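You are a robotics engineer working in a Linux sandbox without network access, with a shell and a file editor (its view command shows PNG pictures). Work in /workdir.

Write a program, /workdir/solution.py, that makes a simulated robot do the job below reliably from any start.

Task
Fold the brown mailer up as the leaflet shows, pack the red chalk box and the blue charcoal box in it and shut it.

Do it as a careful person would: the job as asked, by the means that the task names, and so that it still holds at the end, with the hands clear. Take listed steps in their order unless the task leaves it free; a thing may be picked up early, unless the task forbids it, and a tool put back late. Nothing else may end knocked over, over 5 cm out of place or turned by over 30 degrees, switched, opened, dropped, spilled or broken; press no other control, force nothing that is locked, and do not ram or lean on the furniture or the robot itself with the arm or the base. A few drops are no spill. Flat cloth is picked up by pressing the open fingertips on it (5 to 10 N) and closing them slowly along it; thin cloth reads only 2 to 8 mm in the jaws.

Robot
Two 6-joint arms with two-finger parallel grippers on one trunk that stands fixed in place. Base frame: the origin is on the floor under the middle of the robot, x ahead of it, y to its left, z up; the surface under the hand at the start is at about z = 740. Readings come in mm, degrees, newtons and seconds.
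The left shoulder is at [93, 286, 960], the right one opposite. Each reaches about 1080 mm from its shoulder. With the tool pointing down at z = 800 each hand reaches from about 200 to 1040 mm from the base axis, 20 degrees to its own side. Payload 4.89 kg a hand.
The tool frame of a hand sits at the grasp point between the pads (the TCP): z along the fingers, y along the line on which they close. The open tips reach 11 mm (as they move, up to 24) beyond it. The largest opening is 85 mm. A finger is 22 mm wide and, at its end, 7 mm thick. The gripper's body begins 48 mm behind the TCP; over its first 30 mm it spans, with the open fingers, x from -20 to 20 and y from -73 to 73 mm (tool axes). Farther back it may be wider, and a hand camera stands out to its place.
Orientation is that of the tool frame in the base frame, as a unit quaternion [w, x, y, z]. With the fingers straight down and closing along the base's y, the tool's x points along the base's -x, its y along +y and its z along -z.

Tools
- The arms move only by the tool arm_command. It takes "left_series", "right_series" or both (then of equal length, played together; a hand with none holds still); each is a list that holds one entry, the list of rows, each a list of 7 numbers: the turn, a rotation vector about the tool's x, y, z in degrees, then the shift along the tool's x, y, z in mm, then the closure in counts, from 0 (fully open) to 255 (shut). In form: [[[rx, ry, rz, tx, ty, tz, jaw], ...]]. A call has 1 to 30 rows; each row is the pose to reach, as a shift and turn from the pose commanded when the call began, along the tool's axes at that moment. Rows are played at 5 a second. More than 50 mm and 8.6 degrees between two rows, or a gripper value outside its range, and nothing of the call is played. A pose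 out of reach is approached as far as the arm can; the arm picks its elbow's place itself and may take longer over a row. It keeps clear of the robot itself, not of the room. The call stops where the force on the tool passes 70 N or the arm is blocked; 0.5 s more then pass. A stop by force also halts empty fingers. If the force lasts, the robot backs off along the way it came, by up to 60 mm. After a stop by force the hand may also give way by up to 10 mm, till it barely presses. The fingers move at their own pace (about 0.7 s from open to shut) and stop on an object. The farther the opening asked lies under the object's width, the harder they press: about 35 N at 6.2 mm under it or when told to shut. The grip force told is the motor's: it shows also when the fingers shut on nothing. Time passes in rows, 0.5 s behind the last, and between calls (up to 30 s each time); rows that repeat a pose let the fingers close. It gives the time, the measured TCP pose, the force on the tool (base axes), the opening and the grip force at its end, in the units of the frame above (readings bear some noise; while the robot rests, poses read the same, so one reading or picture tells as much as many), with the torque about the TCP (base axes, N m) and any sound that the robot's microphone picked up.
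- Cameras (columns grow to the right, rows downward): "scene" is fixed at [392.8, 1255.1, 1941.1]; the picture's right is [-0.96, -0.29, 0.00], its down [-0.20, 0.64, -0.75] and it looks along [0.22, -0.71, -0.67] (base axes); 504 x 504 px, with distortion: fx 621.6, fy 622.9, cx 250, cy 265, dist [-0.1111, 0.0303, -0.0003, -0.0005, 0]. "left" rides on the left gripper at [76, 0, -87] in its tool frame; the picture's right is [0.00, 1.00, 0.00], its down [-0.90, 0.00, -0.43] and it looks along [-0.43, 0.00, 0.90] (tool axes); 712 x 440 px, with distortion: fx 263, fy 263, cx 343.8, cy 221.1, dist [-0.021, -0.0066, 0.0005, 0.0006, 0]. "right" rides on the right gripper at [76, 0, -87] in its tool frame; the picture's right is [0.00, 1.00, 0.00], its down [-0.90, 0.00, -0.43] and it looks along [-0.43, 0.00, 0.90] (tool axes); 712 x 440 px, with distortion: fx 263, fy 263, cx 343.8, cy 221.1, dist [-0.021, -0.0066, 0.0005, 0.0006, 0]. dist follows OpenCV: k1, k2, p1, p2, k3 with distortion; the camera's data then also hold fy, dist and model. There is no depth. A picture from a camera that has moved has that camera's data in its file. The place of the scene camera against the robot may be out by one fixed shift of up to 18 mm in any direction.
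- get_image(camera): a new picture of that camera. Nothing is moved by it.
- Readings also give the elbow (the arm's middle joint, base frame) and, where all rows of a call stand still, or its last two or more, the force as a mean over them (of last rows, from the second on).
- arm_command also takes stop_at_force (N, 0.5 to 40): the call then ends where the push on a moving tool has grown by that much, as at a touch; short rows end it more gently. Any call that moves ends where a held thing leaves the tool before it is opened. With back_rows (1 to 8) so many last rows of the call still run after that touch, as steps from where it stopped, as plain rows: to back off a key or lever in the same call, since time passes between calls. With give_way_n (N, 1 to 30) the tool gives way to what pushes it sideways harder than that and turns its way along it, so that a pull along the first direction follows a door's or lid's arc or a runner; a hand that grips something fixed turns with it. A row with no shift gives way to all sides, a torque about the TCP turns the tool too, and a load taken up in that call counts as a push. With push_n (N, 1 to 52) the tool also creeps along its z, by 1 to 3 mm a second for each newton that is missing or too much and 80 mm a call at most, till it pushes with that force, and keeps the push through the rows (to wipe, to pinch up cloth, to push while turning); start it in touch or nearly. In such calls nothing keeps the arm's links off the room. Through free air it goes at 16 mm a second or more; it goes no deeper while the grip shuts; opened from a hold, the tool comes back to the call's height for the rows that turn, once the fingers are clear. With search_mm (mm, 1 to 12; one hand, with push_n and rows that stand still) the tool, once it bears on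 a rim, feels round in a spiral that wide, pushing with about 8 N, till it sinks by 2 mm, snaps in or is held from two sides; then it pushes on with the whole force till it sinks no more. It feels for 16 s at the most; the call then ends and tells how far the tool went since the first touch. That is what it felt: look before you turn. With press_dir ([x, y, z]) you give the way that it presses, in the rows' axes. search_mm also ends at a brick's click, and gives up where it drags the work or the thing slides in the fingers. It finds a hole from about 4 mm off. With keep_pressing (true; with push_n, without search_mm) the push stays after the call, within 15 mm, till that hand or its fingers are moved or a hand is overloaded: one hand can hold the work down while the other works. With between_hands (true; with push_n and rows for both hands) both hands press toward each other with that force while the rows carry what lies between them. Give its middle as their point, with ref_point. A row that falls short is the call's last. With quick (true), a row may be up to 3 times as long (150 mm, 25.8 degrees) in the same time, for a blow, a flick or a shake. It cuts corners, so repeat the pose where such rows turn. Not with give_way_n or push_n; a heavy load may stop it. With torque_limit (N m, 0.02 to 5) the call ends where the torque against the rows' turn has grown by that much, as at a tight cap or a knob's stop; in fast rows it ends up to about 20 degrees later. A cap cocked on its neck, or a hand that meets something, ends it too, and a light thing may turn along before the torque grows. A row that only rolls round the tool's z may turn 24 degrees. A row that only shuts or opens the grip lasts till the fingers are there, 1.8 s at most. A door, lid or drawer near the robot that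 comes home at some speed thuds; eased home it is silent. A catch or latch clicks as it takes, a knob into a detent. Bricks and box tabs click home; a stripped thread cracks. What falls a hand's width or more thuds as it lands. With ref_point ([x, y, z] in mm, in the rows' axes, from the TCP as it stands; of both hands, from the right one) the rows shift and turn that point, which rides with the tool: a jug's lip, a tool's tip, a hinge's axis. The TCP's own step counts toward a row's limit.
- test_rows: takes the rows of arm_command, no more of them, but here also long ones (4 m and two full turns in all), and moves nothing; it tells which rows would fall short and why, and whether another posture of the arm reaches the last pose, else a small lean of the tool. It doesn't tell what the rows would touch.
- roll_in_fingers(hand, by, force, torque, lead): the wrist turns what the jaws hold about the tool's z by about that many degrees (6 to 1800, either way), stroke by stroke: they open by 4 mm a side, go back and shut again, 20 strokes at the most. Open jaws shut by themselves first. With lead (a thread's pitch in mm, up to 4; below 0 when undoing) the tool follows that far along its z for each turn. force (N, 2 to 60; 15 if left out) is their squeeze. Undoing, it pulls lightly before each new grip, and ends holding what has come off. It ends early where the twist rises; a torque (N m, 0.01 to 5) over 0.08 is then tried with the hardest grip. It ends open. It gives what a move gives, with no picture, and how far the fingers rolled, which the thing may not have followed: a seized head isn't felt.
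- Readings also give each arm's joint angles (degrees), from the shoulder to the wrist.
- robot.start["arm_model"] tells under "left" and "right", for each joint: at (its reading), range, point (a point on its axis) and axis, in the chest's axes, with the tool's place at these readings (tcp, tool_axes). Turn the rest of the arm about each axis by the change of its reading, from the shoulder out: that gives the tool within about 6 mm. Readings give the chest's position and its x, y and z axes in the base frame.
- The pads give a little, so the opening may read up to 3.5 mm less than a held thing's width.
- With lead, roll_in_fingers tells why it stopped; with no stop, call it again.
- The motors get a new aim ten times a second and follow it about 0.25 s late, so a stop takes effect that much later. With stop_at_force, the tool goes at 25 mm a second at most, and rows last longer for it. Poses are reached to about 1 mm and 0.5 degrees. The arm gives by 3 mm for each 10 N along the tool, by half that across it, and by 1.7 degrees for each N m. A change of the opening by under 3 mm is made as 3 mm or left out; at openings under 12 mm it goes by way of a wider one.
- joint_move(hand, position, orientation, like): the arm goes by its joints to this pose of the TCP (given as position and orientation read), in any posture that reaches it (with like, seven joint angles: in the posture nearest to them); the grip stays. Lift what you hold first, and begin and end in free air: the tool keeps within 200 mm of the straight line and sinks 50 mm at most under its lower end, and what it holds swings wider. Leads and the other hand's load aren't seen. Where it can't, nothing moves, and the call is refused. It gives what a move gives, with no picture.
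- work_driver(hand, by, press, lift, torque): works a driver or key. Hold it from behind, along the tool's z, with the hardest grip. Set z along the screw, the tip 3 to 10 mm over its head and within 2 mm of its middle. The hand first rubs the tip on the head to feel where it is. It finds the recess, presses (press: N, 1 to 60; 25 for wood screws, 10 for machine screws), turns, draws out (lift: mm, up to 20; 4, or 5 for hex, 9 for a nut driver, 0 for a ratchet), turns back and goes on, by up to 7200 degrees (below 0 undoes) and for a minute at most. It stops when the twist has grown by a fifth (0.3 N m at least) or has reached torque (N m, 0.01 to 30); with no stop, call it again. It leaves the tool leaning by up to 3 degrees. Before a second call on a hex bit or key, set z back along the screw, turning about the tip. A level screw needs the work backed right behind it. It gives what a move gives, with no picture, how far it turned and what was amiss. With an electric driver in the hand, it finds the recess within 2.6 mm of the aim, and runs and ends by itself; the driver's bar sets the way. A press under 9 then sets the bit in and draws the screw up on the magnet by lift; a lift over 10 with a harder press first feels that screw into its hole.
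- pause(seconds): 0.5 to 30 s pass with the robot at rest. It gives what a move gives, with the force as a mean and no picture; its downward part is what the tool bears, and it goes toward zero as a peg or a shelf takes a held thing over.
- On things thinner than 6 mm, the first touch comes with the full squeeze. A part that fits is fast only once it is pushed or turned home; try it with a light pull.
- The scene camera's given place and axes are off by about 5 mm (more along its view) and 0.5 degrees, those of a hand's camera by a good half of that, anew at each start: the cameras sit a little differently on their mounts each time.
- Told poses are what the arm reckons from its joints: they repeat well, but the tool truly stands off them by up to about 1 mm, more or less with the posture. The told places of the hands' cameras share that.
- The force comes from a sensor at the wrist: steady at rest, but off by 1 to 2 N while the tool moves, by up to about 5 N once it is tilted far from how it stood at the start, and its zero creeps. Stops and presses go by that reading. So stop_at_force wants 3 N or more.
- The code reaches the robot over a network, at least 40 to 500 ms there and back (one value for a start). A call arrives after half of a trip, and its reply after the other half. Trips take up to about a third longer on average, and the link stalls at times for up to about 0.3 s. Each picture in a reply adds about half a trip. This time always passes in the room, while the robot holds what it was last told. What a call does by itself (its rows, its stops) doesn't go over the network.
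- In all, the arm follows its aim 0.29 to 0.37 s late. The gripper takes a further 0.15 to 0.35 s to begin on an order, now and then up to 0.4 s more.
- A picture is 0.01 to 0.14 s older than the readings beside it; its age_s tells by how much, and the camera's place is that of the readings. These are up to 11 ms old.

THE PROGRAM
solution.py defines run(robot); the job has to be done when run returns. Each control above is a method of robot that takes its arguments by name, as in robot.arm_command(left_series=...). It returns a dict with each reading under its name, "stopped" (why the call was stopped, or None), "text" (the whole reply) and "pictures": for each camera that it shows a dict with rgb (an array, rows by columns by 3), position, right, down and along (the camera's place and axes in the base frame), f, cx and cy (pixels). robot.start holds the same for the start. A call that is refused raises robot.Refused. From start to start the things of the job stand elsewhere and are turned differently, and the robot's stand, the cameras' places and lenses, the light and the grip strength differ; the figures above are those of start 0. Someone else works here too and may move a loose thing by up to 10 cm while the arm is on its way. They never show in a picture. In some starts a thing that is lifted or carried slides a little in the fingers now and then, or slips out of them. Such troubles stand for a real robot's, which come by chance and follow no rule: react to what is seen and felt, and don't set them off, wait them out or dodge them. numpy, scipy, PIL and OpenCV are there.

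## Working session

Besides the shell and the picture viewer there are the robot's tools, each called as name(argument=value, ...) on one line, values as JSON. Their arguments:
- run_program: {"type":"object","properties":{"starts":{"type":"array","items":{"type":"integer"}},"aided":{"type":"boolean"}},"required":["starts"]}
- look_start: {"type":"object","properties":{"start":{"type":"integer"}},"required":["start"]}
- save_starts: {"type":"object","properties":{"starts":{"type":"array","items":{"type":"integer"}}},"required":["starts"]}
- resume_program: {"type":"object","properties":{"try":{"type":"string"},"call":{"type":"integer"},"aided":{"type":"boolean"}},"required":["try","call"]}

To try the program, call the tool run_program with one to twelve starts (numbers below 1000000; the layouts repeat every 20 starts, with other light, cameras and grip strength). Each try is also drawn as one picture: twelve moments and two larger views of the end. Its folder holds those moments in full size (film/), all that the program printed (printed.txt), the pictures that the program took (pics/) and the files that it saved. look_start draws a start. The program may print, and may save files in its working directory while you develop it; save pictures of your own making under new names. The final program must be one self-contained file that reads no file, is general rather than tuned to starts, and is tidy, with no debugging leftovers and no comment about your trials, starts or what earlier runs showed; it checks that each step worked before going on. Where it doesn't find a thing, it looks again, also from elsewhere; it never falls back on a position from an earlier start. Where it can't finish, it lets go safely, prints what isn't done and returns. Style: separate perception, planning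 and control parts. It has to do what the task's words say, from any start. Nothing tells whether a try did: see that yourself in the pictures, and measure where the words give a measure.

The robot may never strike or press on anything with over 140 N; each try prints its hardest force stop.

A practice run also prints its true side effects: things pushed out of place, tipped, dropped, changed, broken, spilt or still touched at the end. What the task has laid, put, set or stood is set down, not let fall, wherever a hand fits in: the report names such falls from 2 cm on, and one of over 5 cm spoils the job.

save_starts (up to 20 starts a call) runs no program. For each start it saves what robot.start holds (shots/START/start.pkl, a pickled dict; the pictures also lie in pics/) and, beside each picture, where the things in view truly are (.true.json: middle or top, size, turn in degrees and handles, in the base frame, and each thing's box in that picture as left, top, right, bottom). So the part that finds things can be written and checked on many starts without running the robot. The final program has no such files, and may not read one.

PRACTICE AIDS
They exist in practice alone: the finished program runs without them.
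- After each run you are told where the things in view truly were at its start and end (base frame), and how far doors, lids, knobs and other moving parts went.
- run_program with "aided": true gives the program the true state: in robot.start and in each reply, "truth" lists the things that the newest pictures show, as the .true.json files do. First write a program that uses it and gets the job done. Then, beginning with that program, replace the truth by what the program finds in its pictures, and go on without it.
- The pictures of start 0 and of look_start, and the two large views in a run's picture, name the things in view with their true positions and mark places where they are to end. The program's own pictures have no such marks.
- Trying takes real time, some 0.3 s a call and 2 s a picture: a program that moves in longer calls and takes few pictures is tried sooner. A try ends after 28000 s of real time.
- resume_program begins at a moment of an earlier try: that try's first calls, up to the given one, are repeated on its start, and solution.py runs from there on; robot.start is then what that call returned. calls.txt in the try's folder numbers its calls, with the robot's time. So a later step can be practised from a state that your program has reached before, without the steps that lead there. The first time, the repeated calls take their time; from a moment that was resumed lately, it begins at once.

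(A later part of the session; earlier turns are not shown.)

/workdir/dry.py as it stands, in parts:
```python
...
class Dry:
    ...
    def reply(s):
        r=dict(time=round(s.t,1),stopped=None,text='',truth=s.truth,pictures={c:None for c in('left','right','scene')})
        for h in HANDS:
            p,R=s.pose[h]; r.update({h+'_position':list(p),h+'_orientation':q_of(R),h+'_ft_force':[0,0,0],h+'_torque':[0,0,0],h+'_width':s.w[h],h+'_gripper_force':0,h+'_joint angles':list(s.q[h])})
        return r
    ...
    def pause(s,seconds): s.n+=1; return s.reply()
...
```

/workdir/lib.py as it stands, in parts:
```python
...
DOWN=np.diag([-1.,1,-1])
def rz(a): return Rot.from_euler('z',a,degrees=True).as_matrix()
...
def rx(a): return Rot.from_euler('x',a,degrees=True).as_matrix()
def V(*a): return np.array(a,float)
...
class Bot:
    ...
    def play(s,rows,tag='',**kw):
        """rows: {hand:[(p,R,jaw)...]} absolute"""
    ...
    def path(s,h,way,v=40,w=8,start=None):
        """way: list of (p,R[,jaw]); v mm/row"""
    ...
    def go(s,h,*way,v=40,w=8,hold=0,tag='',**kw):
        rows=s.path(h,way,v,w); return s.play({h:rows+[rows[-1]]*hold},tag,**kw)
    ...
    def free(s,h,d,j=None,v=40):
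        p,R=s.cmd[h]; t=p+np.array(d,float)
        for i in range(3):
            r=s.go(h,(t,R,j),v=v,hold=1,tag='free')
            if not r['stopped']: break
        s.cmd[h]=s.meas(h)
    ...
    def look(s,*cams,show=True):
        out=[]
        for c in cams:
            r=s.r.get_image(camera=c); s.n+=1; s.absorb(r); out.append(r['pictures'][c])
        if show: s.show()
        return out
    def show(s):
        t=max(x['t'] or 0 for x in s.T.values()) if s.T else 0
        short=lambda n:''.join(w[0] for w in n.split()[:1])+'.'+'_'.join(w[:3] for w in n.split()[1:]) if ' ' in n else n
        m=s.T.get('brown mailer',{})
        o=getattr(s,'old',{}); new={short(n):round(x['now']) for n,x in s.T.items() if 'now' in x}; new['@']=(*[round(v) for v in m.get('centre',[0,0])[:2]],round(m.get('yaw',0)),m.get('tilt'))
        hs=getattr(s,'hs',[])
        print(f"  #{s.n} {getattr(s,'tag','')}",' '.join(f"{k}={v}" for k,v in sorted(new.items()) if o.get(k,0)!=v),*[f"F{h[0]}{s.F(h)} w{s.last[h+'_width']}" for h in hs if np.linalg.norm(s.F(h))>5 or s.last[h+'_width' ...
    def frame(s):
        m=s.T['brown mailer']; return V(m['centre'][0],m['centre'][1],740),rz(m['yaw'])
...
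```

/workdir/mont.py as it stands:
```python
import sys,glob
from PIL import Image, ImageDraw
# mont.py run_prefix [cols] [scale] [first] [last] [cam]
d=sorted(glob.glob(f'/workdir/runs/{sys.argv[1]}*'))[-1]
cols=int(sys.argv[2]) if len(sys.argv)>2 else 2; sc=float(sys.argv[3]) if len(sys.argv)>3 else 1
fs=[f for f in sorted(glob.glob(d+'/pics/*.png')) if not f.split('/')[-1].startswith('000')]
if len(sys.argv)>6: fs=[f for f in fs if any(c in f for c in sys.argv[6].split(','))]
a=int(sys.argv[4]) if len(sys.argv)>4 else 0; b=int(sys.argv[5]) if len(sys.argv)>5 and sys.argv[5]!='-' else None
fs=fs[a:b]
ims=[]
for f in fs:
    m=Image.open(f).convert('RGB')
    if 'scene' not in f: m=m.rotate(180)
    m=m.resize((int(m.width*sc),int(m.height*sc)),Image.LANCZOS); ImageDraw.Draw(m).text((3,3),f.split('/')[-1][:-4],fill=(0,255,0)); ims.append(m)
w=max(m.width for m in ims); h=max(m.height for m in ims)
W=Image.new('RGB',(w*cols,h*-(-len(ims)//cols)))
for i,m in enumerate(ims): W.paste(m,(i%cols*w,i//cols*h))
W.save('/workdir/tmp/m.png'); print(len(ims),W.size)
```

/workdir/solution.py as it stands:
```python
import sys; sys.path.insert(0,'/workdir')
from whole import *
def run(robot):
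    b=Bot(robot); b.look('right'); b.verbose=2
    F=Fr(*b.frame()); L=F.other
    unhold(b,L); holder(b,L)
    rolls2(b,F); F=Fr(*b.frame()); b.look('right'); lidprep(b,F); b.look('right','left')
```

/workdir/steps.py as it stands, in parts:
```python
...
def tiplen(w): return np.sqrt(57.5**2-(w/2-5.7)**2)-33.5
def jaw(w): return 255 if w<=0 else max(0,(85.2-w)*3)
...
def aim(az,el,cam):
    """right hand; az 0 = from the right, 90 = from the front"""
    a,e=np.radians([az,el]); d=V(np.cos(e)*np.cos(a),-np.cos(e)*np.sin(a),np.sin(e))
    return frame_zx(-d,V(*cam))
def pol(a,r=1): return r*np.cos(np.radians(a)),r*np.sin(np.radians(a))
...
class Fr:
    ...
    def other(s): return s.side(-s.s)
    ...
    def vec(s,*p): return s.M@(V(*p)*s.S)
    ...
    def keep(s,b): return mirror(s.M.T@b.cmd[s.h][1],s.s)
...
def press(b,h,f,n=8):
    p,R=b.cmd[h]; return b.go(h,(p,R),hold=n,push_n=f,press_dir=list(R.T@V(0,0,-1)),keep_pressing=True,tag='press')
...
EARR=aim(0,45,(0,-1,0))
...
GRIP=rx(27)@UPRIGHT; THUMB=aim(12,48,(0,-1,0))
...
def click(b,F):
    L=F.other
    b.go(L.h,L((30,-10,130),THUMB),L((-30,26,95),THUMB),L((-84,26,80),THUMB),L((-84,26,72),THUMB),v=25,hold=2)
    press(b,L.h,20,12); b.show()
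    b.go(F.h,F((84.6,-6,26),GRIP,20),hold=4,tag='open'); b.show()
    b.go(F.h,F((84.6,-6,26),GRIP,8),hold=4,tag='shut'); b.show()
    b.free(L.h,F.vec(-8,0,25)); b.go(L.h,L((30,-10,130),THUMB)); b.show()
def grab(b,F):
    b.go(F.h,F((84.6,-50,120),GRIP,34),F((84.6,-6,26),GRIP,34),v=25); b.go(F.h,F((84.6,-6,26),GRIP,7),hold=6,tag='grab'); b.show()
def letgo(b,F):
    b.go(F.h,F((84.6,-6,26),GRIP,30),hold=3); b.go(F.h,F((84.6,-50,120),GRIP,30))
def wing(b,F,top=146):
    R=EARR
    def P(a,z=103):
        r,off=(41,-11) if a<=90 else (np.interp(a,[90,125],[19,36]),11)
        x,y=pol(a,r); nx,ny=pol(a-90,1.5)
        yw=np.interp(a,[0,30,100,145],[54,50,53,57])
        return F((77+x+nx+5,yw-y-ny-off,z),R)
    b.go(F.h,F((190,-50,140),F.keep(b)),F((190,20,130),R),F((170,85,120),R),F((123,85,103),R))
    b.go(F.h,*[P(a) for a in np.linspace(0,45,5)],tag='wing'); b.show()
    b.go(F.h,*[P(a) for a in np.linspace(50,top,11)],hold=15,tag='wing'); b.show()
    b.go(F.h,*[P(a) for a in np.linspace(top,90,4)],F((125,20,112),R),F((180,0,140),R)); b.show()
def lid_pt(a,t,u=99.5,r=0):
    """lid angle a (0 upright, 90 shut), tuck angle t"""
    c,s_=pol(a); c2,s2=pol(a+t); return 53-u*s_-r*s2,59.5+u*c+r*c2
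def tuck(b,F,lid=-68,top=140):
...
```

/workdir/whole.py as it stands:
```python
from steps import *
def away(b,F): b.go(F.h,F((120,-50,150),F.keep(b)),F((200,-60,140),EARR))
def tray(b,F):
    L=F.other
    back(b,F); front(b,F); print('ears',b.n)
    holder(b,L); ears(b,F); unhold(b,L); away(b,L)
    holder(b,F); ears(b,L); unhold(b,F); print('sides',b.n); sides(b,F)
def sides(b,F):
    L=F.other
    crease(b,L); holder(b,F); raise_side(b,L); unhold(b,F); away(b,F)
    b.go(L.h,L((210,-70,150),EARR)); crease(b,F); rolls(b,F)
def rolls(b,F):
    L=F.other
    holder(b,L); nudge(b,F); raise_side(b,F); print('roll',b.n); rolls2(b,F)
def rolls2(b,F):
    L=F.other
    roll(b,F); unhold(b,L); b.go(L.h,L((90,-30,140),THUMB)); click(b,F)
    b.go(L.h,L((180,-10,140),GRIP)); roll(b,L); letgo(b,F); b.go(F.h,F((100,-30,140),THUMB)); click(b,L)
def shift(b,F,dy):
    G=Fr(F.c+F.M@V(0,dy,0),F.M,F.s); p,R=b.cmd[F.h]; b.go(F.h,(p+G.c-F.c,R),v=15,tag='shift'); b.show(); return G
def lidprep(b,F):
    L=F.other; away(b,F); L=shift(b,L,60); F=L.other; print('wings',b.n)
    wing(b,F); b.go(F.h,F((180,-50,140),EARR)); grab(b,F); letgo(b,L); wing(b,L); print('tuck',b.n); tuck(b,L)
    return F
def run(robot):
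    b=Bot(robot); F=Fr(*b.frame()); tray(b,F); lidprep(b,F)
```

View /workdir/tmp/m.png

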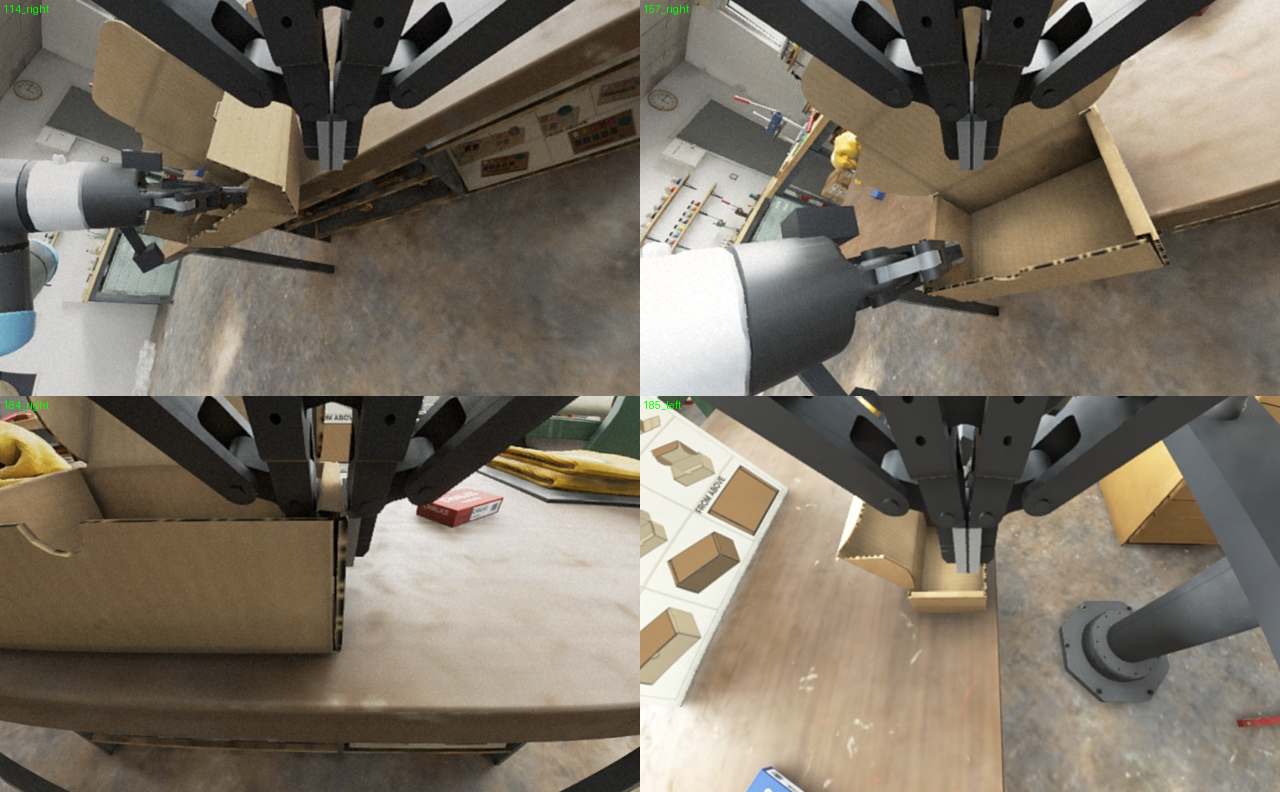

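```bash
cd /workdir && cat >> steps.py <<'E'
STEADY=aim(0,20,(0,-1,0))
def steady(b,F):
    b.go(F.h,F((150,-40,130),F.keep(b)),F((125,0,100),STEADY),F((84.4,10,78),STEADY),F((84.4,10,72),STEADY),hold=2); press(b,F.h,22,10); b.show()
def skin(a,t=0,u=99.5,r=0):
    y,z=lid_pt(a,t,u,r); ny,nz=pol(a+(t if r else 0),1.5); return V(y+ny,z+nz)
def span(F,rear,front,x=0):
    d=rear-front; m=(rear+front)/2
    return F((x,m[0],m[1]),rx(np.degrees(np.arctan2(d[1],d[0])))@aim(0,90,(1,0,0)),np.linalg.norm(d))
def behind(F,rear,lean,w): return span(F,rear,rear-V(*pol(lean,w)))
def shut(b,F):
    def corner(a,lean,gap=0): return behind(F,skin(a)+V(*pol(lean,gap))-V(*pol(lean+90,16)),lean,84)
    p,R,j=corner(-34,-15,14)
    b.go(F.h,F((120,0,250),F.keep(b)),(p-R[:,2]*70,R,j),(p,R,j))
    b.go(F.h,*[corner(a,np.interp(a,[-34,10],[-15,0])) for a in np.linspace(-34,0,6)],v=12,tag='lid0'); b.show()
    b.go(F.h,*[behind(F,skin(a,u=np.interp(a,[0,45],[83,72])),np.interp(a,[10,45],[-2,15]),84) for a in np.linspace(5,45,8)],v=12,tag='lid45'); b.show()
    b.go(F.h,*[span(F,skin(a,u=70),skin(a,t,r=32)) for a,t in((45,70),(47,85),(49,100),(52,110))],v=4,w=3,hold=2,tag='tuck'); b.show()
    b.go(F.h,*[span(F,skin(a,u=70),skin(a,110,r=31)) for a in(57,62,66)],v=4,w=3,hold=1,tag='enter'); b.show(); b.look(F.other.h)
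    b.go(F.h,behind(F,skin(67,u=72),12,70),v=4,w=3,hold=1,tag='release'); b.show()
    b.go(F.h,*[behind(F,skin(a,u=u),10,70) for a,u in((72,76),(78,80),(84,84),(89,86))],v=4,w=3,hold=1,tag='down'); b.show()
    p,R=b.cmd[F.h]; b.go(F.h,(p,R),hold=20,push_n=12,tag='home'); b.show()
    b.free(F.h,(0,0,15),v=3); b.show(); b.free(F.h,(0,0,80)); b.show()
E
cat > t.py <<'E'
from whole import *
def run(robot):
    b=Bot(robot); b.look('right'); b.verbose=2
    F=Fr(*b.frame()); L=F.other
    letgo(b,F); steady(b,F); F=Fr(*b.frame()); L=F.other
    shut(b,L); b.free(F.h,F.vec(20,0,30)); b.look('right','left')
E
cat > tmp/d.py <<'E'
import sys; sys.path.insert(0,'/workdir')
from dry import *
import lib; lib.Bot.show=lambda s:None
from whole import *
for e in(592,650):
    r=Dry(e,(e+80,0)); b=Bot(r); b.verbose=False; F=Fr(*b.frame()); grab(b,F); b.go('left',F.other((150,-30,240),aim(0,90,(1,0,0)))); r.start=r.reply(); print('go',e)
    import t; t.run(r)
E
python tmp/d.py; printf "import sys; sys.path.insert(0,'/workdir')\nfrom t import run\n" > solution.py
```

```text
go 592
go 650
  !! call 9 {'left REACH': (8, 892, array([ 12., 112.,   0.,   2., -66.,  81., -68.])), 'left fast': (6, 120), 'left table': (0.0, 'fore', 8)}
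  !! call 10 {'left REACH': (6, 937, array([ 16., 112.,   0.,   2., -66.,  87., -66.])), 'left table': (0.0, 'fore', 6)}
  !! call 11 {'left REACH': (7, 724, array([ 26.,  26.,   0., 150., -66.,  96., -65.])), 'left table': (0.0, 'fore', 0), 'left fast': (2, 155)}
  !! call 12 {'left REACH': (20, 696, array([ 26.,  30.,   0., 145., -66.,  99., -66.]))}
  !! call 13 {'left REACH': (7, 598, array([ 28.,  41.,   0., 137., -66., 105., -66.]))}
  !! call 15 {'left REACH': (7, 735, array([ 25.,  26.,   0., 151., -66.,  95., -65.]))}
  !! call 16 {'left REACH': (10, 731, array([ 26.,  27.,   0., 153., -66.,  94., -65.]))}
  !! call 17 {'left REACH': (20, 731, array([ 26.,  27.,   0., 153., -66.,  94., -65.]))}
  !! call 18 {'left REACH': (5, 740, array([ 26.,  24.,   0., 154., -66.,  94., -65.]))}
  !! call 19 {'left REACH': (2, 788, array([ 26.,  12.,   0., 159., -66.,  94., -65.]))}
```

resume_program(try="024_start9", call=143, aided=true)

```text
start 9: the program ran to its end; ended at 463 s after 20 calls; force stops 0; side effects: none; picture: runs/025_start9/film.png
truly, at the start (base frame, mm): brown mailer middle [739.0, 25.0, 741.0], turned -99.0 degrees; red chalk box middle [809.0, -238.0, 748.0], turned -54.0 degrees; brown mailer inside top [743.0, 24.0, 743.0], turned -99.0 degrees; blue charcoal box middle [843.0, 353.0, 748.0], turned 155.0 degrees; brown mailer right inner wall middle [710.0, -154.0, 741.0], turned to -0.0 degrees (shut 90.0, open 0.0); brown mailer right front ear middle [644.0, -69.0, 741.0], turned to -0.0 degrees (shut 90.0, open 0.0); brown mailer right wall top middle [715.0, -123.0, 741.0], turned to -0.0 degrees (shut 90.0, open 0.0); brown mailer left front ear middle [677.0, 143.0, 741.0], turned to -0.0 degrees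 (shut 90.0, open 0.0); brown mailer left inner wall middle [767.0, 204.0, 741.0], turned to -0.0 degrees (shut 90.0, open 0.0); brown mailer right outer wall middle [720.0, -91.0, 741.0], turned to -0.0 degrees (shut 90.0, open 0.0); brown mailer left wall top middle [762.0, 173.0, 741.0], turned to -0.0 degrees (shut 90.0, open 0.0); brown mailer left outer wall middle [757.0, 141.0, 741.0], turned to -0.0 degrees (shut 90.0, open 0.0); brown mailer right back ear middle [800.0, -94.0, 741.0], turned to 0.0 degrees (shut 90.0, open 0.0); brown mailer front wall middle [659.0, 37.0, 741.0], turned to 0.0 degrees (shut 90.0, open 0.0); brown mailer left back ear middle [833.0, 118.0, 741.0], turned to 0.0 degrees (shut 90.0, open 0.0)
truly, at the end (base frame, mm): brown mailer middle [666.0, 12.0, 741.0], turned -87.0 degrees; red chalk box middle [810.0, -202.0, 748.0], turned -56.0 degrees; blue charcoal box middle [843.0, 353.0, 748.0], turned 155.0 degrees; brown mailer tuck flap middle [609.0, 9.0, 857.0], turned to 30.7 degrees (shut 90.0, open 0.0); brown mailer right wall top middle [671.0, -73.0, 800.0], turned to 83.3 degrees (shut 90.0, open 0.0); brown mailer right lid wing middle [667.0, -65.0, 811.0], turned to 88.0 degrees (shut 90.0, open 0.0); brown mailer right outer wall middle [671.0, -76.0, 771.0], turned to 89.6 degrees (shut 90.0, open 0.0); brown mailer lid middle [675.0, 13.0, 828.0], turned to 54.4 degrees (shut 90.0, open 0.0); brown mailer left lid wing middle [658.0, 90.0, 811.0], turned to 88.0 degrees (shut 90.0, open 0.0); brown mailer front wall middle [614.0, 9.0, 770.0], turned to 89.7 degrees (shut 90.0, open 0.0); brown mailer left wall top middle [661.0, 97.0, 799.0], turned to 94.1 degrees (shut 90.0, open 0.0); brown mailer back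 wall middle [717.0, 15.0, 771.0], turned to 91.2 degrees (shut 90.0, open 0.0); brown mailer left inner wall middle [661.0, 94.0, 771.0], turned to 85.1 degrees (shut 90.0, open 0.0); brown mailer left outer wall middle [661.0, 101.0, 771.0], turned to 89.5 degrees (shut 90.0, open 0.0)
truly, parts that move: brown mailer right inner wall turns from 90 (shut) to 0 (open) degrees: -0 at the start, -0 to 110.8 on the way, 95.9 at the end; brown mailer right front ear turns from 90 (shut) to 0 (open) degrees: -0 at the start, -0 to 95.9 on the way, 89.4 at the end; brown mailer right wall top turns from 90 (shut) to 0 (open) degrees: -0 at the start, -0 to 86 on the way, 83.3 at the end; brown mailer left front ear turns from 90 (shut) to 0 (open) degrees: -0 at the start, -0 to 90 on the way, 89.4 at the end; brown mailer left inner wall turns from 90 (shut) to 0 (open) degrees: -0 at the start, -0 to 110.3 on the way, 85.1 at the end; brown mailer right outer wall turns from 90 (shut) to 0 (open) degrees: -0 at the start, -0 to 90.9 on the way, 89.6 at the end; brown mailer left wall top turns from 90 (shut) to 0 (open) degrees: -0 at the start, -0 to 99.3 on the way, 94.1 at the end; brown mailer left outer wall turns from 90 (shut) to 0 (open) degrees: -0 at the start, -0 to 90.4 on the way, 89.5 at the end
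  #1  @=(670, 18, -89, 1) b.wal=89 f.wal=90 l.fro_ear=89 l.inn_wal=89 l.out_wal=90 l.wal_top=90 lid=-34 r.bac_ear=89 r.fro_ear=90 r.inn_wal=96 r.lid_win=82 r.out_wal=90 r.wal_top=84
  #5 press @=(670, 18, -89, 0) l.lid_win=82 r.bac_ear=90 r.wal_top=83 t.fla=79 Fr[-7.8  1.2 23.1] w0.0
  #7 lid0 b.wal=91 l.bac_ear=89 lid=-3 Fl[ 2.  -0.2  0.2] w84.0
  #8 lid45 @=(667, 19, -87, 0) l.lid_win=83 l.wal_top=96 lid=31 r.lid_win=86 Fl[12.4  2.2 14.7] w85.6
  #9 tuck @=(664, 18, -85, 0) l.lid_win=84 l.wal_top=95 lid=30 r.fro_ear=89 t.fla=113 Fl[13.4  0.2  9.6] w51.6
  #10 enter @=(663, 18, -85, 0) l.lid_win=88 lid=44 r.lid_win=88 Fl[ 4.4  0.  15.7] w52.0
  #11 enter  Fl[ 4.4  0.  15.7] w52.0
  #12 release lid=53 t.fla=68 Fl[10.8 -2.9  6. ] w75.6
  #14 down @=(666, 18, -86, 0) l.lid_win=89 l.wal_top=94 lid=87 r.bac_ear=89 r.lid_win=89 t.fla=28 Fl[-0.4  0.5  2.2] w70.0
  #15 home r.bac_ear=90 t.fla=23 Fl[ 1.7  0.1 12.3] w72.0
  #16 free lid=82 t.fla=30 Fl[0.9 0.3 0.7] w70.0
  #17 free l.lid_win=88 lid=54 r.lid_win=88 t.fla=31 Fl[-0.1 -0.1  0.4] w70.0
  #20 free @=(666, 12, -87, 0)
```

```bash
cd /workdir
python mont.py 025 2 0.9
```

```text
4 (1280, 792)
```

View /workdir/tmp/m.png

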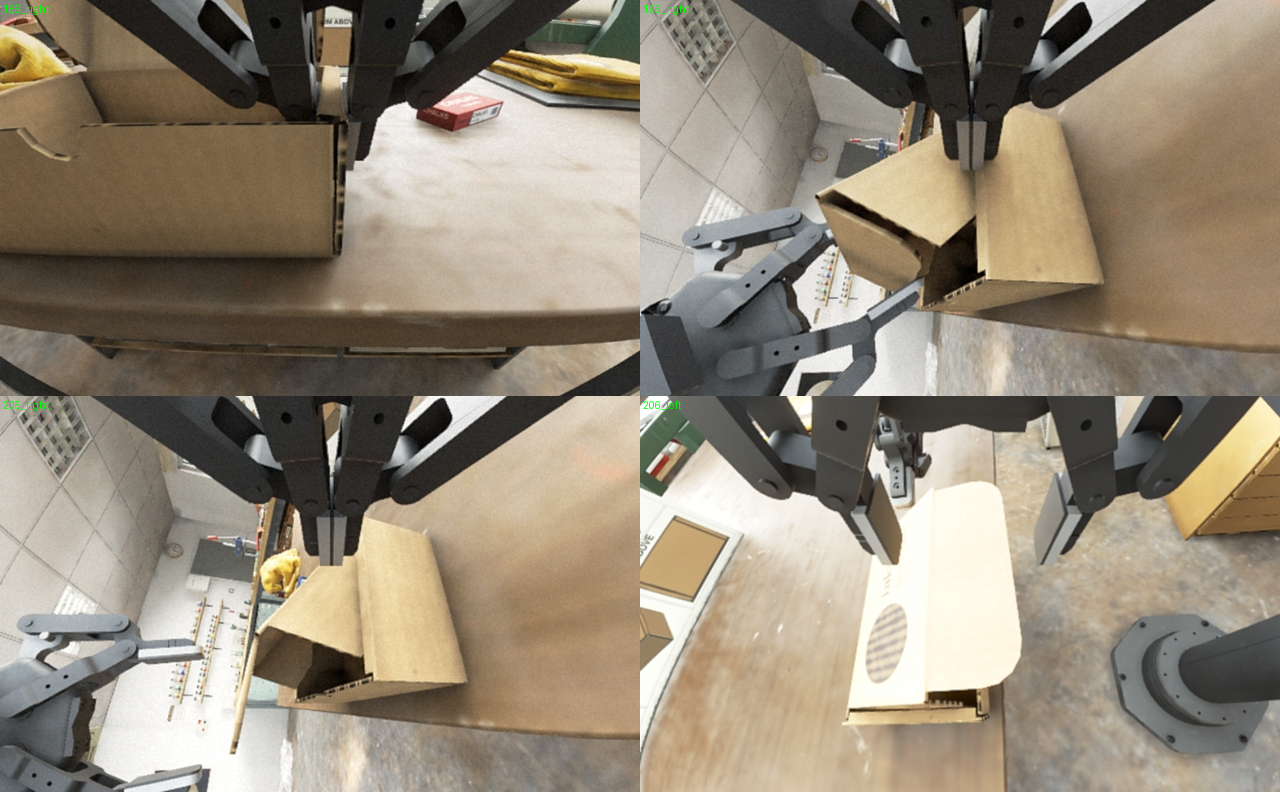

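```bash
cd /workdir && sed -i 's/def wing(b,F,top=146)/def wing(b,F,top=163)/; s/yw=np.interp(a,\[0,30,100,145\],\[54,50,53,57\])/yw=np.interp(a,[0,30,100,145,165],[54,50,53,57,58])/' steps.py && cat > t.py <<'E'
from whole import *
def run(robot):
    b=Bot(robot); b.look('right'); b.verbose=2
    F=Fr(*b.frame()); L=F.other
    wing(b,F); b.go(F.h,F((180,-50,140),EARR)); grab(b,F); letgo(b,L); wing(b,L); print('tuck',b.n); tuck(b,L); print('shut',b.n)
    letgo(b,F); steady(b,F); F=Fr(*b.frame()); L=F.other
    shut(b,L); b.free(F.h,F.vec(20,0,30)); b.look('right','left')
E
```

```text
(no output)
```

resume_program(try="024_start9", call=122, aided=true)

```text
start 9: the program ran to its end; ended at 464 s after 43 calls; force stops 0; side effects: none; picture: runs/026_start9/film.png
truly, at the start (base frame, mm): brown mailer middle [739.0, 25.0, 741.0], turned -99.0 degrees; red chalk box middle [809.0, -238.0, 748.0], turned -54.0 degrees; brown mailer inside top [743.0, 24.0, 743.0], turned -99.0 degrees; blue charcoal box middle [843.0, 353.0, 748.0], turned 155.0 degrees; brown mailer right inner wall middle [710.0, -154.0, 741.0], turned to -0.0 degrees (shut 90.0, open 0.0); brown mailer right front ear middle [644.0, -69.0, 741.0], turned to -0.0 degrees (shut 90.0, open 0.0); brown mailer right wall top middle [715.0, -123.0, 741.0], turned to -0.0 degrees (shut 90.0, open 0.0); brown mailer left front ear middle [677.0, 143.0, 741.0], turned to -0.0 degrees (shut 90.0, open 0.0); brown mailer left inner wall middle [767.0, 204.0, 741.0], turned to -0.0 degrees (shut 90.0, open 0.0); brown mailer right outer wall middle [720.0, -91.0, 741.0], turned to -0.0 degrees (shut 90.0, open 0.0); brown mailer left wall top middle [762.0, 173.0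, 741.0], turned to -0.0 degrees (shut 90.0, open 0.0); brown mailer left outer wall middle [757.0, 141.0, 741.0], turned to -0.0 degrees (shut 90.0, open 0.0); brown mailer right back ear middle [800.0, -94.0, 741.0], turned to 0.0 degrees (shut 90.0, open 0.0); brown mailer front wall middle [659.0, 37.0, 741.0], turned to 0.0 degrees (shut 90.0, open 0.0); brown mailer left back ear middle [833.0, 118.0, 741.0], turned to 0.0 degrees (shut 90.0, open 0.0)
truly, at the end (base frame, mm): brown mailer middle [670.0, 16.0, 741.0], turned -88.0 degrees; red chalk box middle [810.0, -202.0, 748.0], turned -56.0 degrees; blue charcoal box middle [843.0, 353.0, 748.0], turned 155.0 degrees; brown mailer right lid wing middle [670.0, -61.0, 814.0], turned to 88.5 degrees (shut 90.0, open 0.0); brown mailer right wall top middle [673.0, -69.0, 800.0], turned to 82.9 degrees (shut 90.0, open 0.0); brown mailer tuck flap middle [619.0, 15.0, 850.0], turned to 63.6 degrees (shut 90.0, open 0.0); brown mailer right outer wall middle [673.0, -72.0, 771.0], turned to 89.6 degrees (shut 90.0, open 0.0); brown mailer lid middle [681.0, 16.0, 830.0], turned to 51.0 degrees (shut 90.0, open 0.0); brown mailer front wall middle [619.0, 15.0, 770.0], turned to 90.7 degrees (shut 90.0, open 0.0); brown mailer left lid wing middle [666.0, 93.0, 814.0], turned to 90.5 degrees (shut 90.0, open 0.0); brown mailer back wall middle [721.0, 18.0, 771.0], turned to 91.0 degrees (shut 90.0, open 0.0); brown mailer left wall top middle [668.0, 101.0, 800.0], turned to 90.0 degrees (shut 90.0, open 0.0); brown mailer left inner wall middle [668.0, 97.0, 771.0], turned to 89.3 degrees (shut 90.0, open 0.0); brown mailer left outer wall middle [668.0, 105.0, 771.0], turned to 89.5 degrees (shut 90.0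, open 0.0)
truly, parts that move: brown mailer right inner wall turns from 90 (shut) to 0 (open) degrees: -0 at the start, -0 to 110.8 on the way, 96.4 at the end; brown mailer right front ear turns from 90 (shut) to 0 (open) degrees: -0 at the start, -0 to 95.9 on the way, 89.5 at the end; brown mailer right wall top turns from 90 (shut) to 0 (open) degrees: -0 at the start, -0 to 86 on the way, 82.9 at the end; brown mailer left front ear turns from 90 (shut) to 0 (open) degrees: -0 at the start, -0 to 90 on the way, 89.4 at the end; brown mailer left inner wall turns from 90 (shut) to 0 (open) degrees: -0 at the start, -0 to 110.3 on the way, 89.3 at the end; brown mailer right outer wall turns from 90 (shut) to 0 (open) degrees: -0 at the start, -0 to 90.9 on the way, 89.6 at the end; brown mailer left wall top turns from 90 (shut) to 0 (open) degrees: -0 at the start, -0 to 99.3 on the way, 90 at the end; brown mailer left outer wall turns from 90 (shut) to 0 (open) degrees: -0 at the start, -0 to 90.4 on the way, 89.5 at the end
  #1  @=(669, 16, -89, 0) b.wal=89 f.wal=89 l.bac_ear=90 l.fro_ear=90 l.inn_wal=89 l.lid_win=1 l.out_wal=90 l.wal_top=91 lid=-1 r.fro_ear=89 r.inn_wal=95 r.out_wal=90 r.wal_top=84
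  #3 wing @=(668, 17, -90, 1) f.wal=90 r.bac_ear=90 r.lid_win=33
  #4 wing @=(673, 17, -87, 1) lid=-2 r.bac_ear=89 r.lid_win=156
  #5  @=(671, 16, -89, 0) lid=-1 r.lid_win=88
  #8 grab @=(671, 17, -89, 0) r.bac_ear=90 r.fro_ear=90 r.inn_wal=96 Fr[ 0.   0.4 -1.1] w9.6
  #12 wing @=(668, 17, -87, 1) l.fro_ear=89 l.lid_win=29 l.wal_top=90
  #13 wing @=(672, 17, -90, 1) l.bac_ear=89 l.lid_win=159 lid=-2
  #14  @=(671, 17, -89, 0) b.wal=90 l.lid_win=91 lid=-1
tuck 14
  #16 tuckgrip @=(670, 17, -89, 0) lid=0 Fl[0.3 0.1 0.9] w3.2
  #17 tuck @=(672, 17, -90, 1) b.wal=86 lid=-11 r.bac_ear=89 t.fla=36 Fl[-2.7 -2.3  4.5] w3.2
  #18 tuck @=(671, 17, -90, 1) lid=-36 t.fla=88 Fl[-0.4 -1.5  6.2] w3.2
  #19 tuck @=(670, 17, -89, 1) b.wal=88 lid=-63 t.fla=138 Fl[ 0.  -0.5  4.4] w2.8
  #20 back @=(671, 17, -89, 0) b.wal=90 lid=-37 r.bac_ear=90 t.fla=80 Fl[-1.   0.3 -0.1] w2.8
  #22  @=(670, 17, -89, 0) lid=-35 t.fla=79
shut 22
  #26 press @=(671, 17, -89, 0) lid=-34 r.wal_top=83 Fr[-7.5  0.  22. ] w0.0
  #28 lid0 b.wal=91 lid=-3 Fl[ 2.1 -0.2  0. ] w84.0
  #29 lid45 lid=40 Fl[1.2 0.4 3.3] w84.4
  #32 tuck @=(670, 17, -88, 0) lid=48 t.fla=112 Fl[-1.9  0.9  2.7] w38.0
  #34 enter lid=62 r.lid_win=89 Fl[-2.5 -1.1  3.6] w37.6
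  #35 enter @=(670, 17, -89, 0) Fl[-2.5 -1.1  3.6] w37.6
  #36 release @=(670, 17, -88, 0) lid=63 t.fla=79 Fl[ 2.7 -0.5  2.4] w70.8
  #37 down f.wal=91 lid=84 t.fla=63 Fl[4.4 0.8 6. ] w71.6
  #38 home l.fro_ear=90 lid=86 t.fla=51 Fl[ 1.1  2.1 12.7] w72.0
  #39 free l.fro_ear=89 lid=80 t.fla=63 Fl[0.9 0.7 1.2] w70.4
  #40 free lid=52 r.lid_win=88 t.fla=64 Fl[0.2 0.4 0.3] w70.4
  #43 free @=(670, 16, -88, 0) l.lid_win=90 lid=51
```

```bash
cd /workdir && python - <<'E'
s=open('steps.py').read()
a=s.index("    b.go(F.h,*[span(F,skin(a,u=70),skin(a,t,r=32))"); z=s.index("    p,R=b.cmd[F.h]; b.go(F.h,(p,R),hold=20,push_n=12,tag='home')")
s=s[:a]+'''    shut2(b,F)
def ramp(keys,n):
    K=np.array(keys,float); return np.column_stack([np.interp(np.linspace(0,len(K)-1,n),np.arange(len(K)),c) for c in K.T])
def shut2(b,F):
    b.go(F.h,*[span(F,skin(a,u=70),skin(a,t,r=r)) for a,t,r in ramp(((46,50,40),(47,72,36),(49,92,34),(52,110,32)),16)],v=6,w=4,hold=2,tag='tuck'); b.show()
    b.go(F.h,*[span(F,skin(a,u=70),skin(a,t,r=r)) for a,t,r in ramp(((54,110,32),(68,110,28)),8)],v=4,w=3,hold=1,tag='enter'); b.show()
    b.go(F.h,*[span(F,skin(a,u=u),V(y,z)) for a,u,y,z in ramp(((68,70,-42,68),(74,72,-50,68),(79,75,-62,68)),12)],v=4,w=3,hold=1,tag='release'); b.show()
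    b.go(F.h,*[span(F,skin(a,u=u),V(y,z)) for a,u,y,z in ramp(((79,75,-62,68),(83,79,-72,66),(89,84,-80,60)),10)],v=4,w=3,hold=1,tag='down'); b.show()
'''+s[z:]
open('steps.py','w').write(s)
E
grep -n "" runs/026_start9/calls.txt | sed -n 148,156p
cat > t.py <<'E'
from whole import *
def run(robot):
    b=Bot(robot); b.look('right'); b.verbose=2
    F=Fr(V(671,17,740),rz(-89)); L=F.other
    shut2(b,L); b.free(F.h,F.vec(20,0,30)); b.look('right','left')
E
```

```text
148:148 429.6 s arm_command
149:149 432.3 s arm_command
150:150 434.6 s arm_command
151:151 437.1 s arm_command
152:152 439.9 s arm_command
153:153 442.3 s arm_command
154:154 443.8 s arm_command
155:155 446.1 s arm_command
156:156 447.2 s arm_command
```

resume_program(try="026_start9", call=151, aided=true)

```text
start 9: the program ran to its end; ended at 464 s after 11 calls; force stops 0; side effects: none; picture: runs/027_start9/film.png
truly, at the start (base frame, mm): brown mailer middle [739.0, 25.0, 741.0], turned -99.0 degrees; red chalk box middle [809.0, -238.0, 748.0], turned -54.0 degrees; brown mailer inside top [743.0, 24.0, 743.0], turned -99.0 degrees; blue charcoal box middle [843.0, 353.0, 748.0], turned 155.0 degrees; brown mailer right inner wall middle [710.0, -154.0, 741.0], turned to -0.0 degrees (shut 90.0, open 0.0); brown mailer right front ear middle [644.0, -69.0, 741.0], turned to -0.0 degrees (shut 90.0, open 0.0); brown mailer right wall top middle [715.0, -123.0, 741.0], turned to -0.0 degrees (shut 90.0, open 0.0); brown mailer left front ear middle [677.0, 143.0, 741.0], turned to -0.0 degrees (shut 90.0, open 0.0); brown mailer left inner wall middle [767.0, 204.0, 741.0], turned to -0.0 degrees (shut 90.0, open 0.0); brown mailer right outer wall middle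 [720.0, -91.0, 741.0], turned to -0.0 degrees (shut 90.0, open 0.0); brown mailer left wall top middle [762.0, 173.0, 741.0], turned to -0.0 degrees (shut 90.0, open 0.0); brown mailer left outer wall middle [757.0, 141.0, 741.0], turned to -0.0 degrees (shut 90.0, open 0.0); brown mailer right back ear middle [800.0, -94.0, 741.0], turned to 0.0 degrees (shut 90.0, open 0.0); brown mailer front wall middle [659.0, 37.0, 741.0], turned to 0.0 degrees (shut 90.0, open 0.0); brown mailer left back ear middle [833.0, 118.0, 741.0], turned to 0.0 degrees (shut 90.0, open 0.0)
truly, at the end (base frame, mm): red chalk box middle [810.0, -202.0, 748.0], turned -56.0 degrees; blue charcoal box middle [843.0, 353.0, 748.0], turned 155.0 degrees; brown mailer right wall top middle [673.0, -69.0, 800.0], turned to 82.9 degrees (shut 90.0, open 0.0); brown mailer right outer wall middle [673.0, -72.0, 771.0], turned to 89.6 degrees (shut 90.0, open 0.0); brown mailer right lid wing middle [674.0, -61.0, 776.0], turned to 89.0 degrees (shut 90.0, open 0.0); brown mailer right inner wall middle [673.0, -65.0, 772.0], turned to 96.4 degrees (shut 90.0, open 0.0); brown mailer lid middle [671.0, 17.0, 797.0], turned to 91.2 degrees (shut 90.0, open 0.0); brown mailer front wall middle [619.0, 15.0, 770.0], turned to 89.2 degrees (shut 90.0, open 0.0); brown mailer tuck flap middle [622.0, 15.0, 770.0], turned to 88.3 degrees (shut 90.0, open 0.0); brown mailer left wall top middle [669.0, 102.0, 800.0], turned to 90.0 degrees (shut 90.0, open 0.0); brown mailer back wall middle [722.0, 18.0, 771.0], turned to 91.2 degrees (shut 90.0, open 0.0); brown mailer left lid wing middle [670.0, 93.0, 776.0], turned to 90.6 degrees (shut 90.0, open 0.0); brown mailer left inner wall middle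 [669.0, 98.0, 771.0], turned to 89.3 degrees (shut 90.0, open 0.0); brown mailer left outer wall middle [669.0, 105.0, 771.0], turned to 89.5 degrees (shut 90.0, open 0.0)
truly, parts that move: brown mailer right inner wall turns from 90 (shut) to 0 (open) degrees: -0 at the start, -0 to 96.4 on the way, 96.4 at the end; brown mailer right front ear turns from 90 (shut) to 0 (open) degrees: -0 at the start, -0 to -0 on the way, -0 at the end; brown mailer right wall top turns from 90 (shut) to 0 (open) degrees: -0 at the start, -0 to 84.4 on the way, 82.9 at the end; brown mailer left front ear turns from 90 (shut) to 0 (open) degrees: -0 at the start, -0 to 90 on the way, 89.4 at the end; brown mailer left inner wall turns from 90 (shut) to 0 (open) degrees: -0 at the start, -0 to 89.3 on the way, 89.3 at the end; brown mailer right outer wall turns from 90 (shut) to 0 (open) degrees: -0 at the start, -0 to 90.4 on the way, 89.6 at the end; brown mailer left wall top turns from 90 (shut) to 0 (open) degrees: -0 at the start, -0 to 91.4 on the way, 90 at the end; brown mailer left outer wall turns from 90 (shut) to 0 (open) degrees: -0 at the start, -0 to 90.4 on the way, 89.5 at the end
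  #1  @=(671, 17, -89, 0) b.wal=91 f.wal=90 l.fro_ear=89 l.inn_wal=89 l.lid_win=91 l.out_wal=90 l.wal_top=90 lid=40 r.inn_wal=96 r.lid_win=88 r.out_wal=90 r.wal_top=83 t.fla=79
  #2 tuck lid=49 t.fla=114 Fl[ 2.6 -0.9  1.5] w36.0
  #3 enter lid=64 r.lid_win=89 t.fla=111 Fl[-1.2 -0.9  3.6] w36.4
  #4 release lid=77 t.fla=100 Fl[2.3 0.6 2.8] w40.8
  #5 down f.wal=89 lid=87 t.fla=93 Fl[ 2.4 -0.1  3.6] w47.2
  #6 home lid=91 t.fla=88 Fl[ 1.8 -0.1 11.6] w48.8
  #7 free  Fl[0.5 0.2 0.4] w48.0
  #8 free  Fl[ 0.2 -0.4  0.4] w48.0
  #11 free
```

```bash
cd /workdir
python mont.py 027 2 0.9 1
```

```text
2 (1280, 396)
```

View /workdir/tmp/m.png

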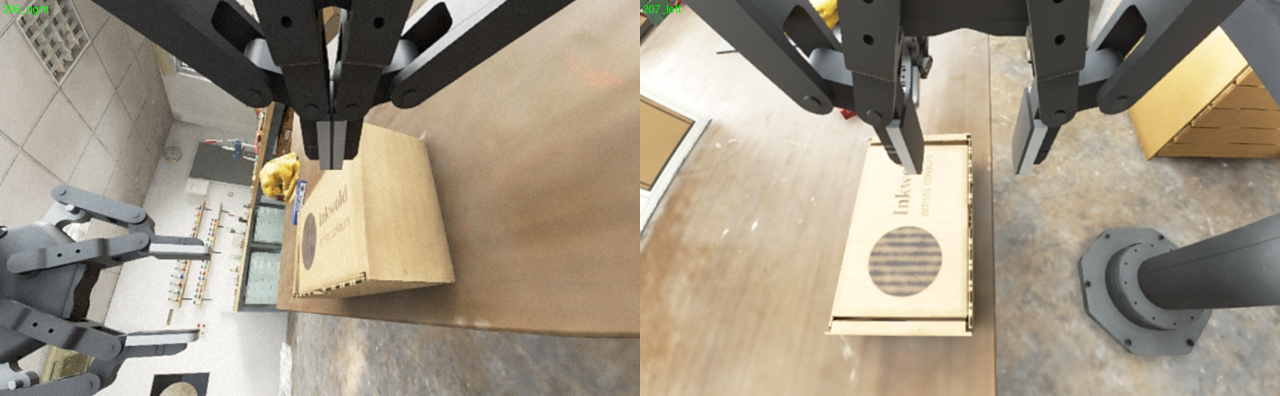

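```bash
cd /workdir && cat >> steps.py <<'E'
OVER=aim(0,90,(1,0,0))
def turn(b,h,p,yaw0,yaw1,j):
    p0=b.cmd[h][0]; n=int(max(2,abs(yaw1-yaw0)//8+1,np.linalg.norm(p-p0)//30+1))
    return [(p0+(p-p0)*k/n,rz(yaw0+(yaw1-yaw0)*k/n)@DOWN,j) for k in range(1,n+1)]
def pick(b,F,name,w):
    x=b.T[name]; c=V(*x['centre'][:2],740); yaw=(x['yaw']+90)%180-90; R=rz(yaw)@DOWN
    b.go(F.h,F((200,-30,200),F.keep(b)),(c+V(0,0,200),DOWN),(c+V(0,0,100),R,jaw(w+26)),(c+V(0,0,7+tiplen(w)),R),v=30,hold=1)
    b.go(F.h,(c+V(0,0,7+tiplen(w)),R,jaw(w-3)),hold=6,tag='pick'); print(b.last[F.h+'_width'],b.last[F.h+'_gripper_force'])
    b.go(F.h,(c+V(0,0,110),R),v=15); b.show(); return yaw
def place(b,F,name,w,yaw,x,y,z):
    p,R,_=F((x,y,88),OVER,w); j=b.jaw[F.h]; yaw1=np.degrees(np.arctan2(-R[1,0],-R[0,0]))
    b.play({F.h:turn(b,F.h,F((190,y-10,88),OVER,w)[0],yaw,yaw1,j)}); b.go(F.h,(p,R),v=20)
    b.go(F.h,(F((x,y,z),OVER,w)[0],R),v=10,hold=1,tag='low'); b.show(); print(F.M.T@(V(*b.T[name]['centre'])-F.c),b.T[name]['yaw'])
    b.go(F.h,(b.cmd[F.h][0],R,jaw(w+4)),hold=5,tag='drop'); b.show()
    b.go(F.h,F((x,y,88),OVER,w+4),v=15); print(F.M.T@(V(*b.T[name]['centre'])-F.c),b.T[name]['yaw'])
def shove(b,F,name,x,w):
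    b.go(F.h,F((x,-30,80),OVER),F((x,-32,30),OVER),v=15); b.show()
E
cat > t.py <<'E'
from whole import *
def run(robot):
    b=Bot(robot); b.look('left'); b.verbose=2
    F=Fr(*b.frame()); L=F.other
    n='blue charcoal box'; print(b.T[n]); yaw=pick(b,L,n,35); place(b,L,n,35,yaw,8,0,15); b.look('left')
    b.go(L.h,L((8,-27,80),OVER),L((8,-27,14),OVER),v=15,hold=1,tag='front'); b.show()
    b.go(L.h,L((8,5,14),OVER),v=5,hold=1,tag='shove'); b.show(); print(F.M.T@(V(*b.T[n]['centre'])-F.c),b.T[n]['yaw'])
    b.go(L.h,L((8,0,90),OVER),L((150,-30,130),OVER),L((180,-50,140),GRIP)); grab(b,L); letgo(b,F)
    n='red chalk box'; yaw=pick(b,F,n,45); place(b,F,n,45,yaw,8,-10,22); b.look('right')
    b.go(F.h,F((150,0,150),OVER)); letgo(b,L); steady(b,L); shut(b,Fr(*b.frame())); b.free(L.h,L.vec(20,0,30)); robot.pause(seconds=30); b.look('right')
E
```

```text
(no output)
```

resume_program(try="026_start9", call=144, aided=true)

```text
start 9: the program ran to its end; ended at 565 s after 45 calls; force stops 0; side effects: none; picture: runs/028_start9/film.png
truly, at the start (base frame, mm): brown mailer middle [739.0, 25.0, 741.0], turned -99.0 degrees; red chalk box middle [809.0, -238.0, 748.0], turned -54.0 degrees; brown mailer inside top [743.0, 24.0, 743.0], turned -99.0 degrees; blue charcoal box middle [843.0, 353.0, 748.0], turned 155.0 degrees; brown mailer right inner wall middle [710.0, -154.0, 741.0], turned to -0.0 degrees (shut 90.0, open 0.0); brown mailer right front ear middle [644.0, -69.0, 741.0], turned to -0.0 degrees (shut 90.0, open 0.0); brown mailer right wall top middle [715.0, -123.0, 741.0], turned to -0.0 degrees (shut 90.0, open 0.0); brown mailer left front ear middle [677.0, 143.0, 741.0], turned to -0.0 degrees (shut 90.0, open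 0.0); brown mailer left inner wall middle [767.0, 204.0, 741.0], turned to -0.0 degrees (shut 90.0, open 0.0); brown mailer right outer wall middle [720.0, -91.0, 741.0], turned to -0.0 degrees (shut 90.0, open 0.0); brown mailer left wall top middle [762.0, 173.0, 741.0], turned to -0.0 degrees (shut 90.0, open 0.0); brown mailer left outer wall middle [757.0, 141.0, 741.0], turned to -0.0 degrees (shut 90.0, open 0.0); brown mailer right back ear middle [800.0, -94.0, 741.0], turned to 0.0 degrees (shut 90.0, open 0.0); brown mailer front wall middle [659.0, 37.0, 741.0], turned to 0.0 degrees (shut 90.0, open 0.0); brown mailer left back ear middle [833.0, 118.0, 741.0], turned to 0.0 degrees (shut 90.0, open 0.0)
truly, at the end (base frame, mm): brown mailer middle [671.0, 17.0, 741.0], turned -89.0 degrees; brown mailer inside top [675.0, 17.0, 743.0], turned -89.0 degrees; blue charcoal box middle [700.0, 25.0, 751.0], turned 91.0 degrees; brown mailer left wall top middle [669.0, 102.0, 800.0], turned to 88.9 degrees (shut 90.0, open 0.0); brown mailer left outer wall middle [669.0, 106.0, 771.0], turned to 89.5 degrees (shut 90.0, open 0.0); brown mailer left lid wing middle [670.0, 94.0, 776.0], turned to 90.4 degrees (shut 90.0, open 0.0); brown mailer left inner wall middle [669.0, 98.0, 771.0], turned to 90.4 degrees (shut 90.0, open 0.0); brown mailer lid middle [671.0, 17.0, 797.0], turned to 91.2 degrees (shut 90.0, open 0.0); brown mailer front wall middle [619.0, 16.0, 770.0], turned to 89.1 degrees (shut 90.0, open 0.0); brown mailer tuck flap middle [622.0, 16.0, 770.0], turned to 88.4 degrees (shut 90.0, open 0.0); brown mailer right wall top middle [672.0, -68.0, 800.0], turned to 82.7 degrees (shut 90.0, open 0.0); brown mailer back wall middle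 [721.0, 18.0, 771.0], turned to 91.3 degrees (shut 90.0, open 0.0); brown mailer right lid wing middle [673.0, -60.0, 776.0], turned to 89.0 degrees (shut 90.0, open 0.0); brown mailer right inner wall middle [672.0, -64.0, 772.0], turned to 96.5 degrees (shut 90.0, open 0.0); brown mailer right outer wall middle [672.0, -71.0, 771.0], turned to 89.6 degrees (shut 90.0, open 0.0)
truly, parts that move: brown mailer right inner wall turns from 90 (shut) to 0 (open) degrees: -0 at the start, -0 to 96.5 on the way, 96.5 at the end; brown mailer right front ear turns from 90 (shut) to 0 (open) degrees: -0 at the start, -0 to -0 on the way, -0 at the end; brown mailer right wall top turns from 90 (shut) to 0 (open) degrees: -0 at the start, -0 to 84.4 on the way, 82.7 at the end; brown mailer left front ear turns from 90 (shut) to 0 (open) degrees: -0 at the start, -0 to 90 on the way, 89.4 at the end; brown mailer left inner wall turns from 90 (shut) to 0 (open) degrees: -0 at the start, -0 to 90.4 on the way, 90.4 at the end; brown mailer right outer wall turns from 90 (shut) to 0 (open) degrees: -0 at the start, -0 to 90.4 on the way, 89.6 at the end; brown mailer left wall top turns from 90 (shut) to 0 (open) degrees: -0 at the start, -0 to 91.4 on the way, 88.9 at the end; brown mailer left outer wall turns from 90 (shut) to 0 (open) degrees: -0 at the start, -0 to 90.4 on the way, 89.5 at the end
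  #1  @=(670, 17, -89, 0) b.wal=90 f.wal=90 l.fro_ear=89 l.inn_wal=89 l.lid_win=91 l.out_wal=90 l.wal_top=90 lid=-35 r.inn_wal=96 r.lid_win=88 r.out_wal=90 r.wal_top=84 t.fla=79
{'name': 'blue charcoal box', 'centre': [843.0, 353.0, 748.0], 'size': [110.0, 35.0, 17.0], 'yaw': 155.0, 'tilt': 0, 'foot_top_z': [740.0, 757.0], 't': 1}
34.4 8.8
  #4   Fl[1.1 0.3 0.1] w34.4
  #7 low l.lid_win=90 Fl[0.7 0.1 0.7] w34.4
[-7.   0.1 15. ] 91.0
  #8 drop  Fl[0.8 0.2 0.8] w38.8
[-7.   0.1 12. ] 91.0
  #10   Fl[0.5 0.3 0.3] w38.8
  #11 front lid=-34 Fl[1.  0.2 5.5] w0.0
  #12 shove 
[-7.5 29.1 11. ] 91.0
  #15 grab l.inn_wal=90 Fl[-0.3  0.   0.7] w9.6
44.8 20.1
  #20  @=(671, 17, -89, 0) r.wal_top=83 Fr[ 0.5  0.2 -0.7] w44.8
  #23 low @=(670, 17, -89, 0) Fr[-1.4  0.2  9.7] w44.8
[  7.8 -10.1  28. ] 91.0
  #24 drop  Fr[0.7 0.2 0.7] w49.2
[  7.8 -11.1  20. ] 91.0
  #26  l.fro_ear=90 Fr[ 0.6  0.7 -0.4] w49.2
  #31 press l.wal_top=89 Fl[-5.1 -0.1 23.2] w0.0
  #33 lid0 b.wal=91 lid=-3 Fr[1.3 0.1 0.3] w84.0
  #34 lid45 lid=41 Fr[2.8 1.3 1.8] w84.4
  #35 tuck lid=49 t.fla=113 Fr[-0.1  1.7  1.9] w36.9
  #37 enter @=(671, 17, -89, 0) lid=64 t.fla=111 Fr[1.6 1.5 0.7] w36.9
  #38 release @=(670, 17, -89, 0) lid=76 r.lid_win=89 t.fla=101 Fr[1.6 0.6 2. ] w42.8
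  #39 down f.wal=89 lid=86 t.fla=93 Fr[2.5 0.5 3. ] w50.4
  #40 home l.fro_ear=89 lid=91 t.fla=88 Fr[ 1.5 -2.1 12.3] w49.2
  #41 free @=(671, 17, -89, 0) Fr[ 0.7  0.2 -0.3] w48.0
  #42 free l.fro_ear=90 Fr[-0.2  0.3 -0.6] w48.0
  #44 free l.fro_ear=89
```

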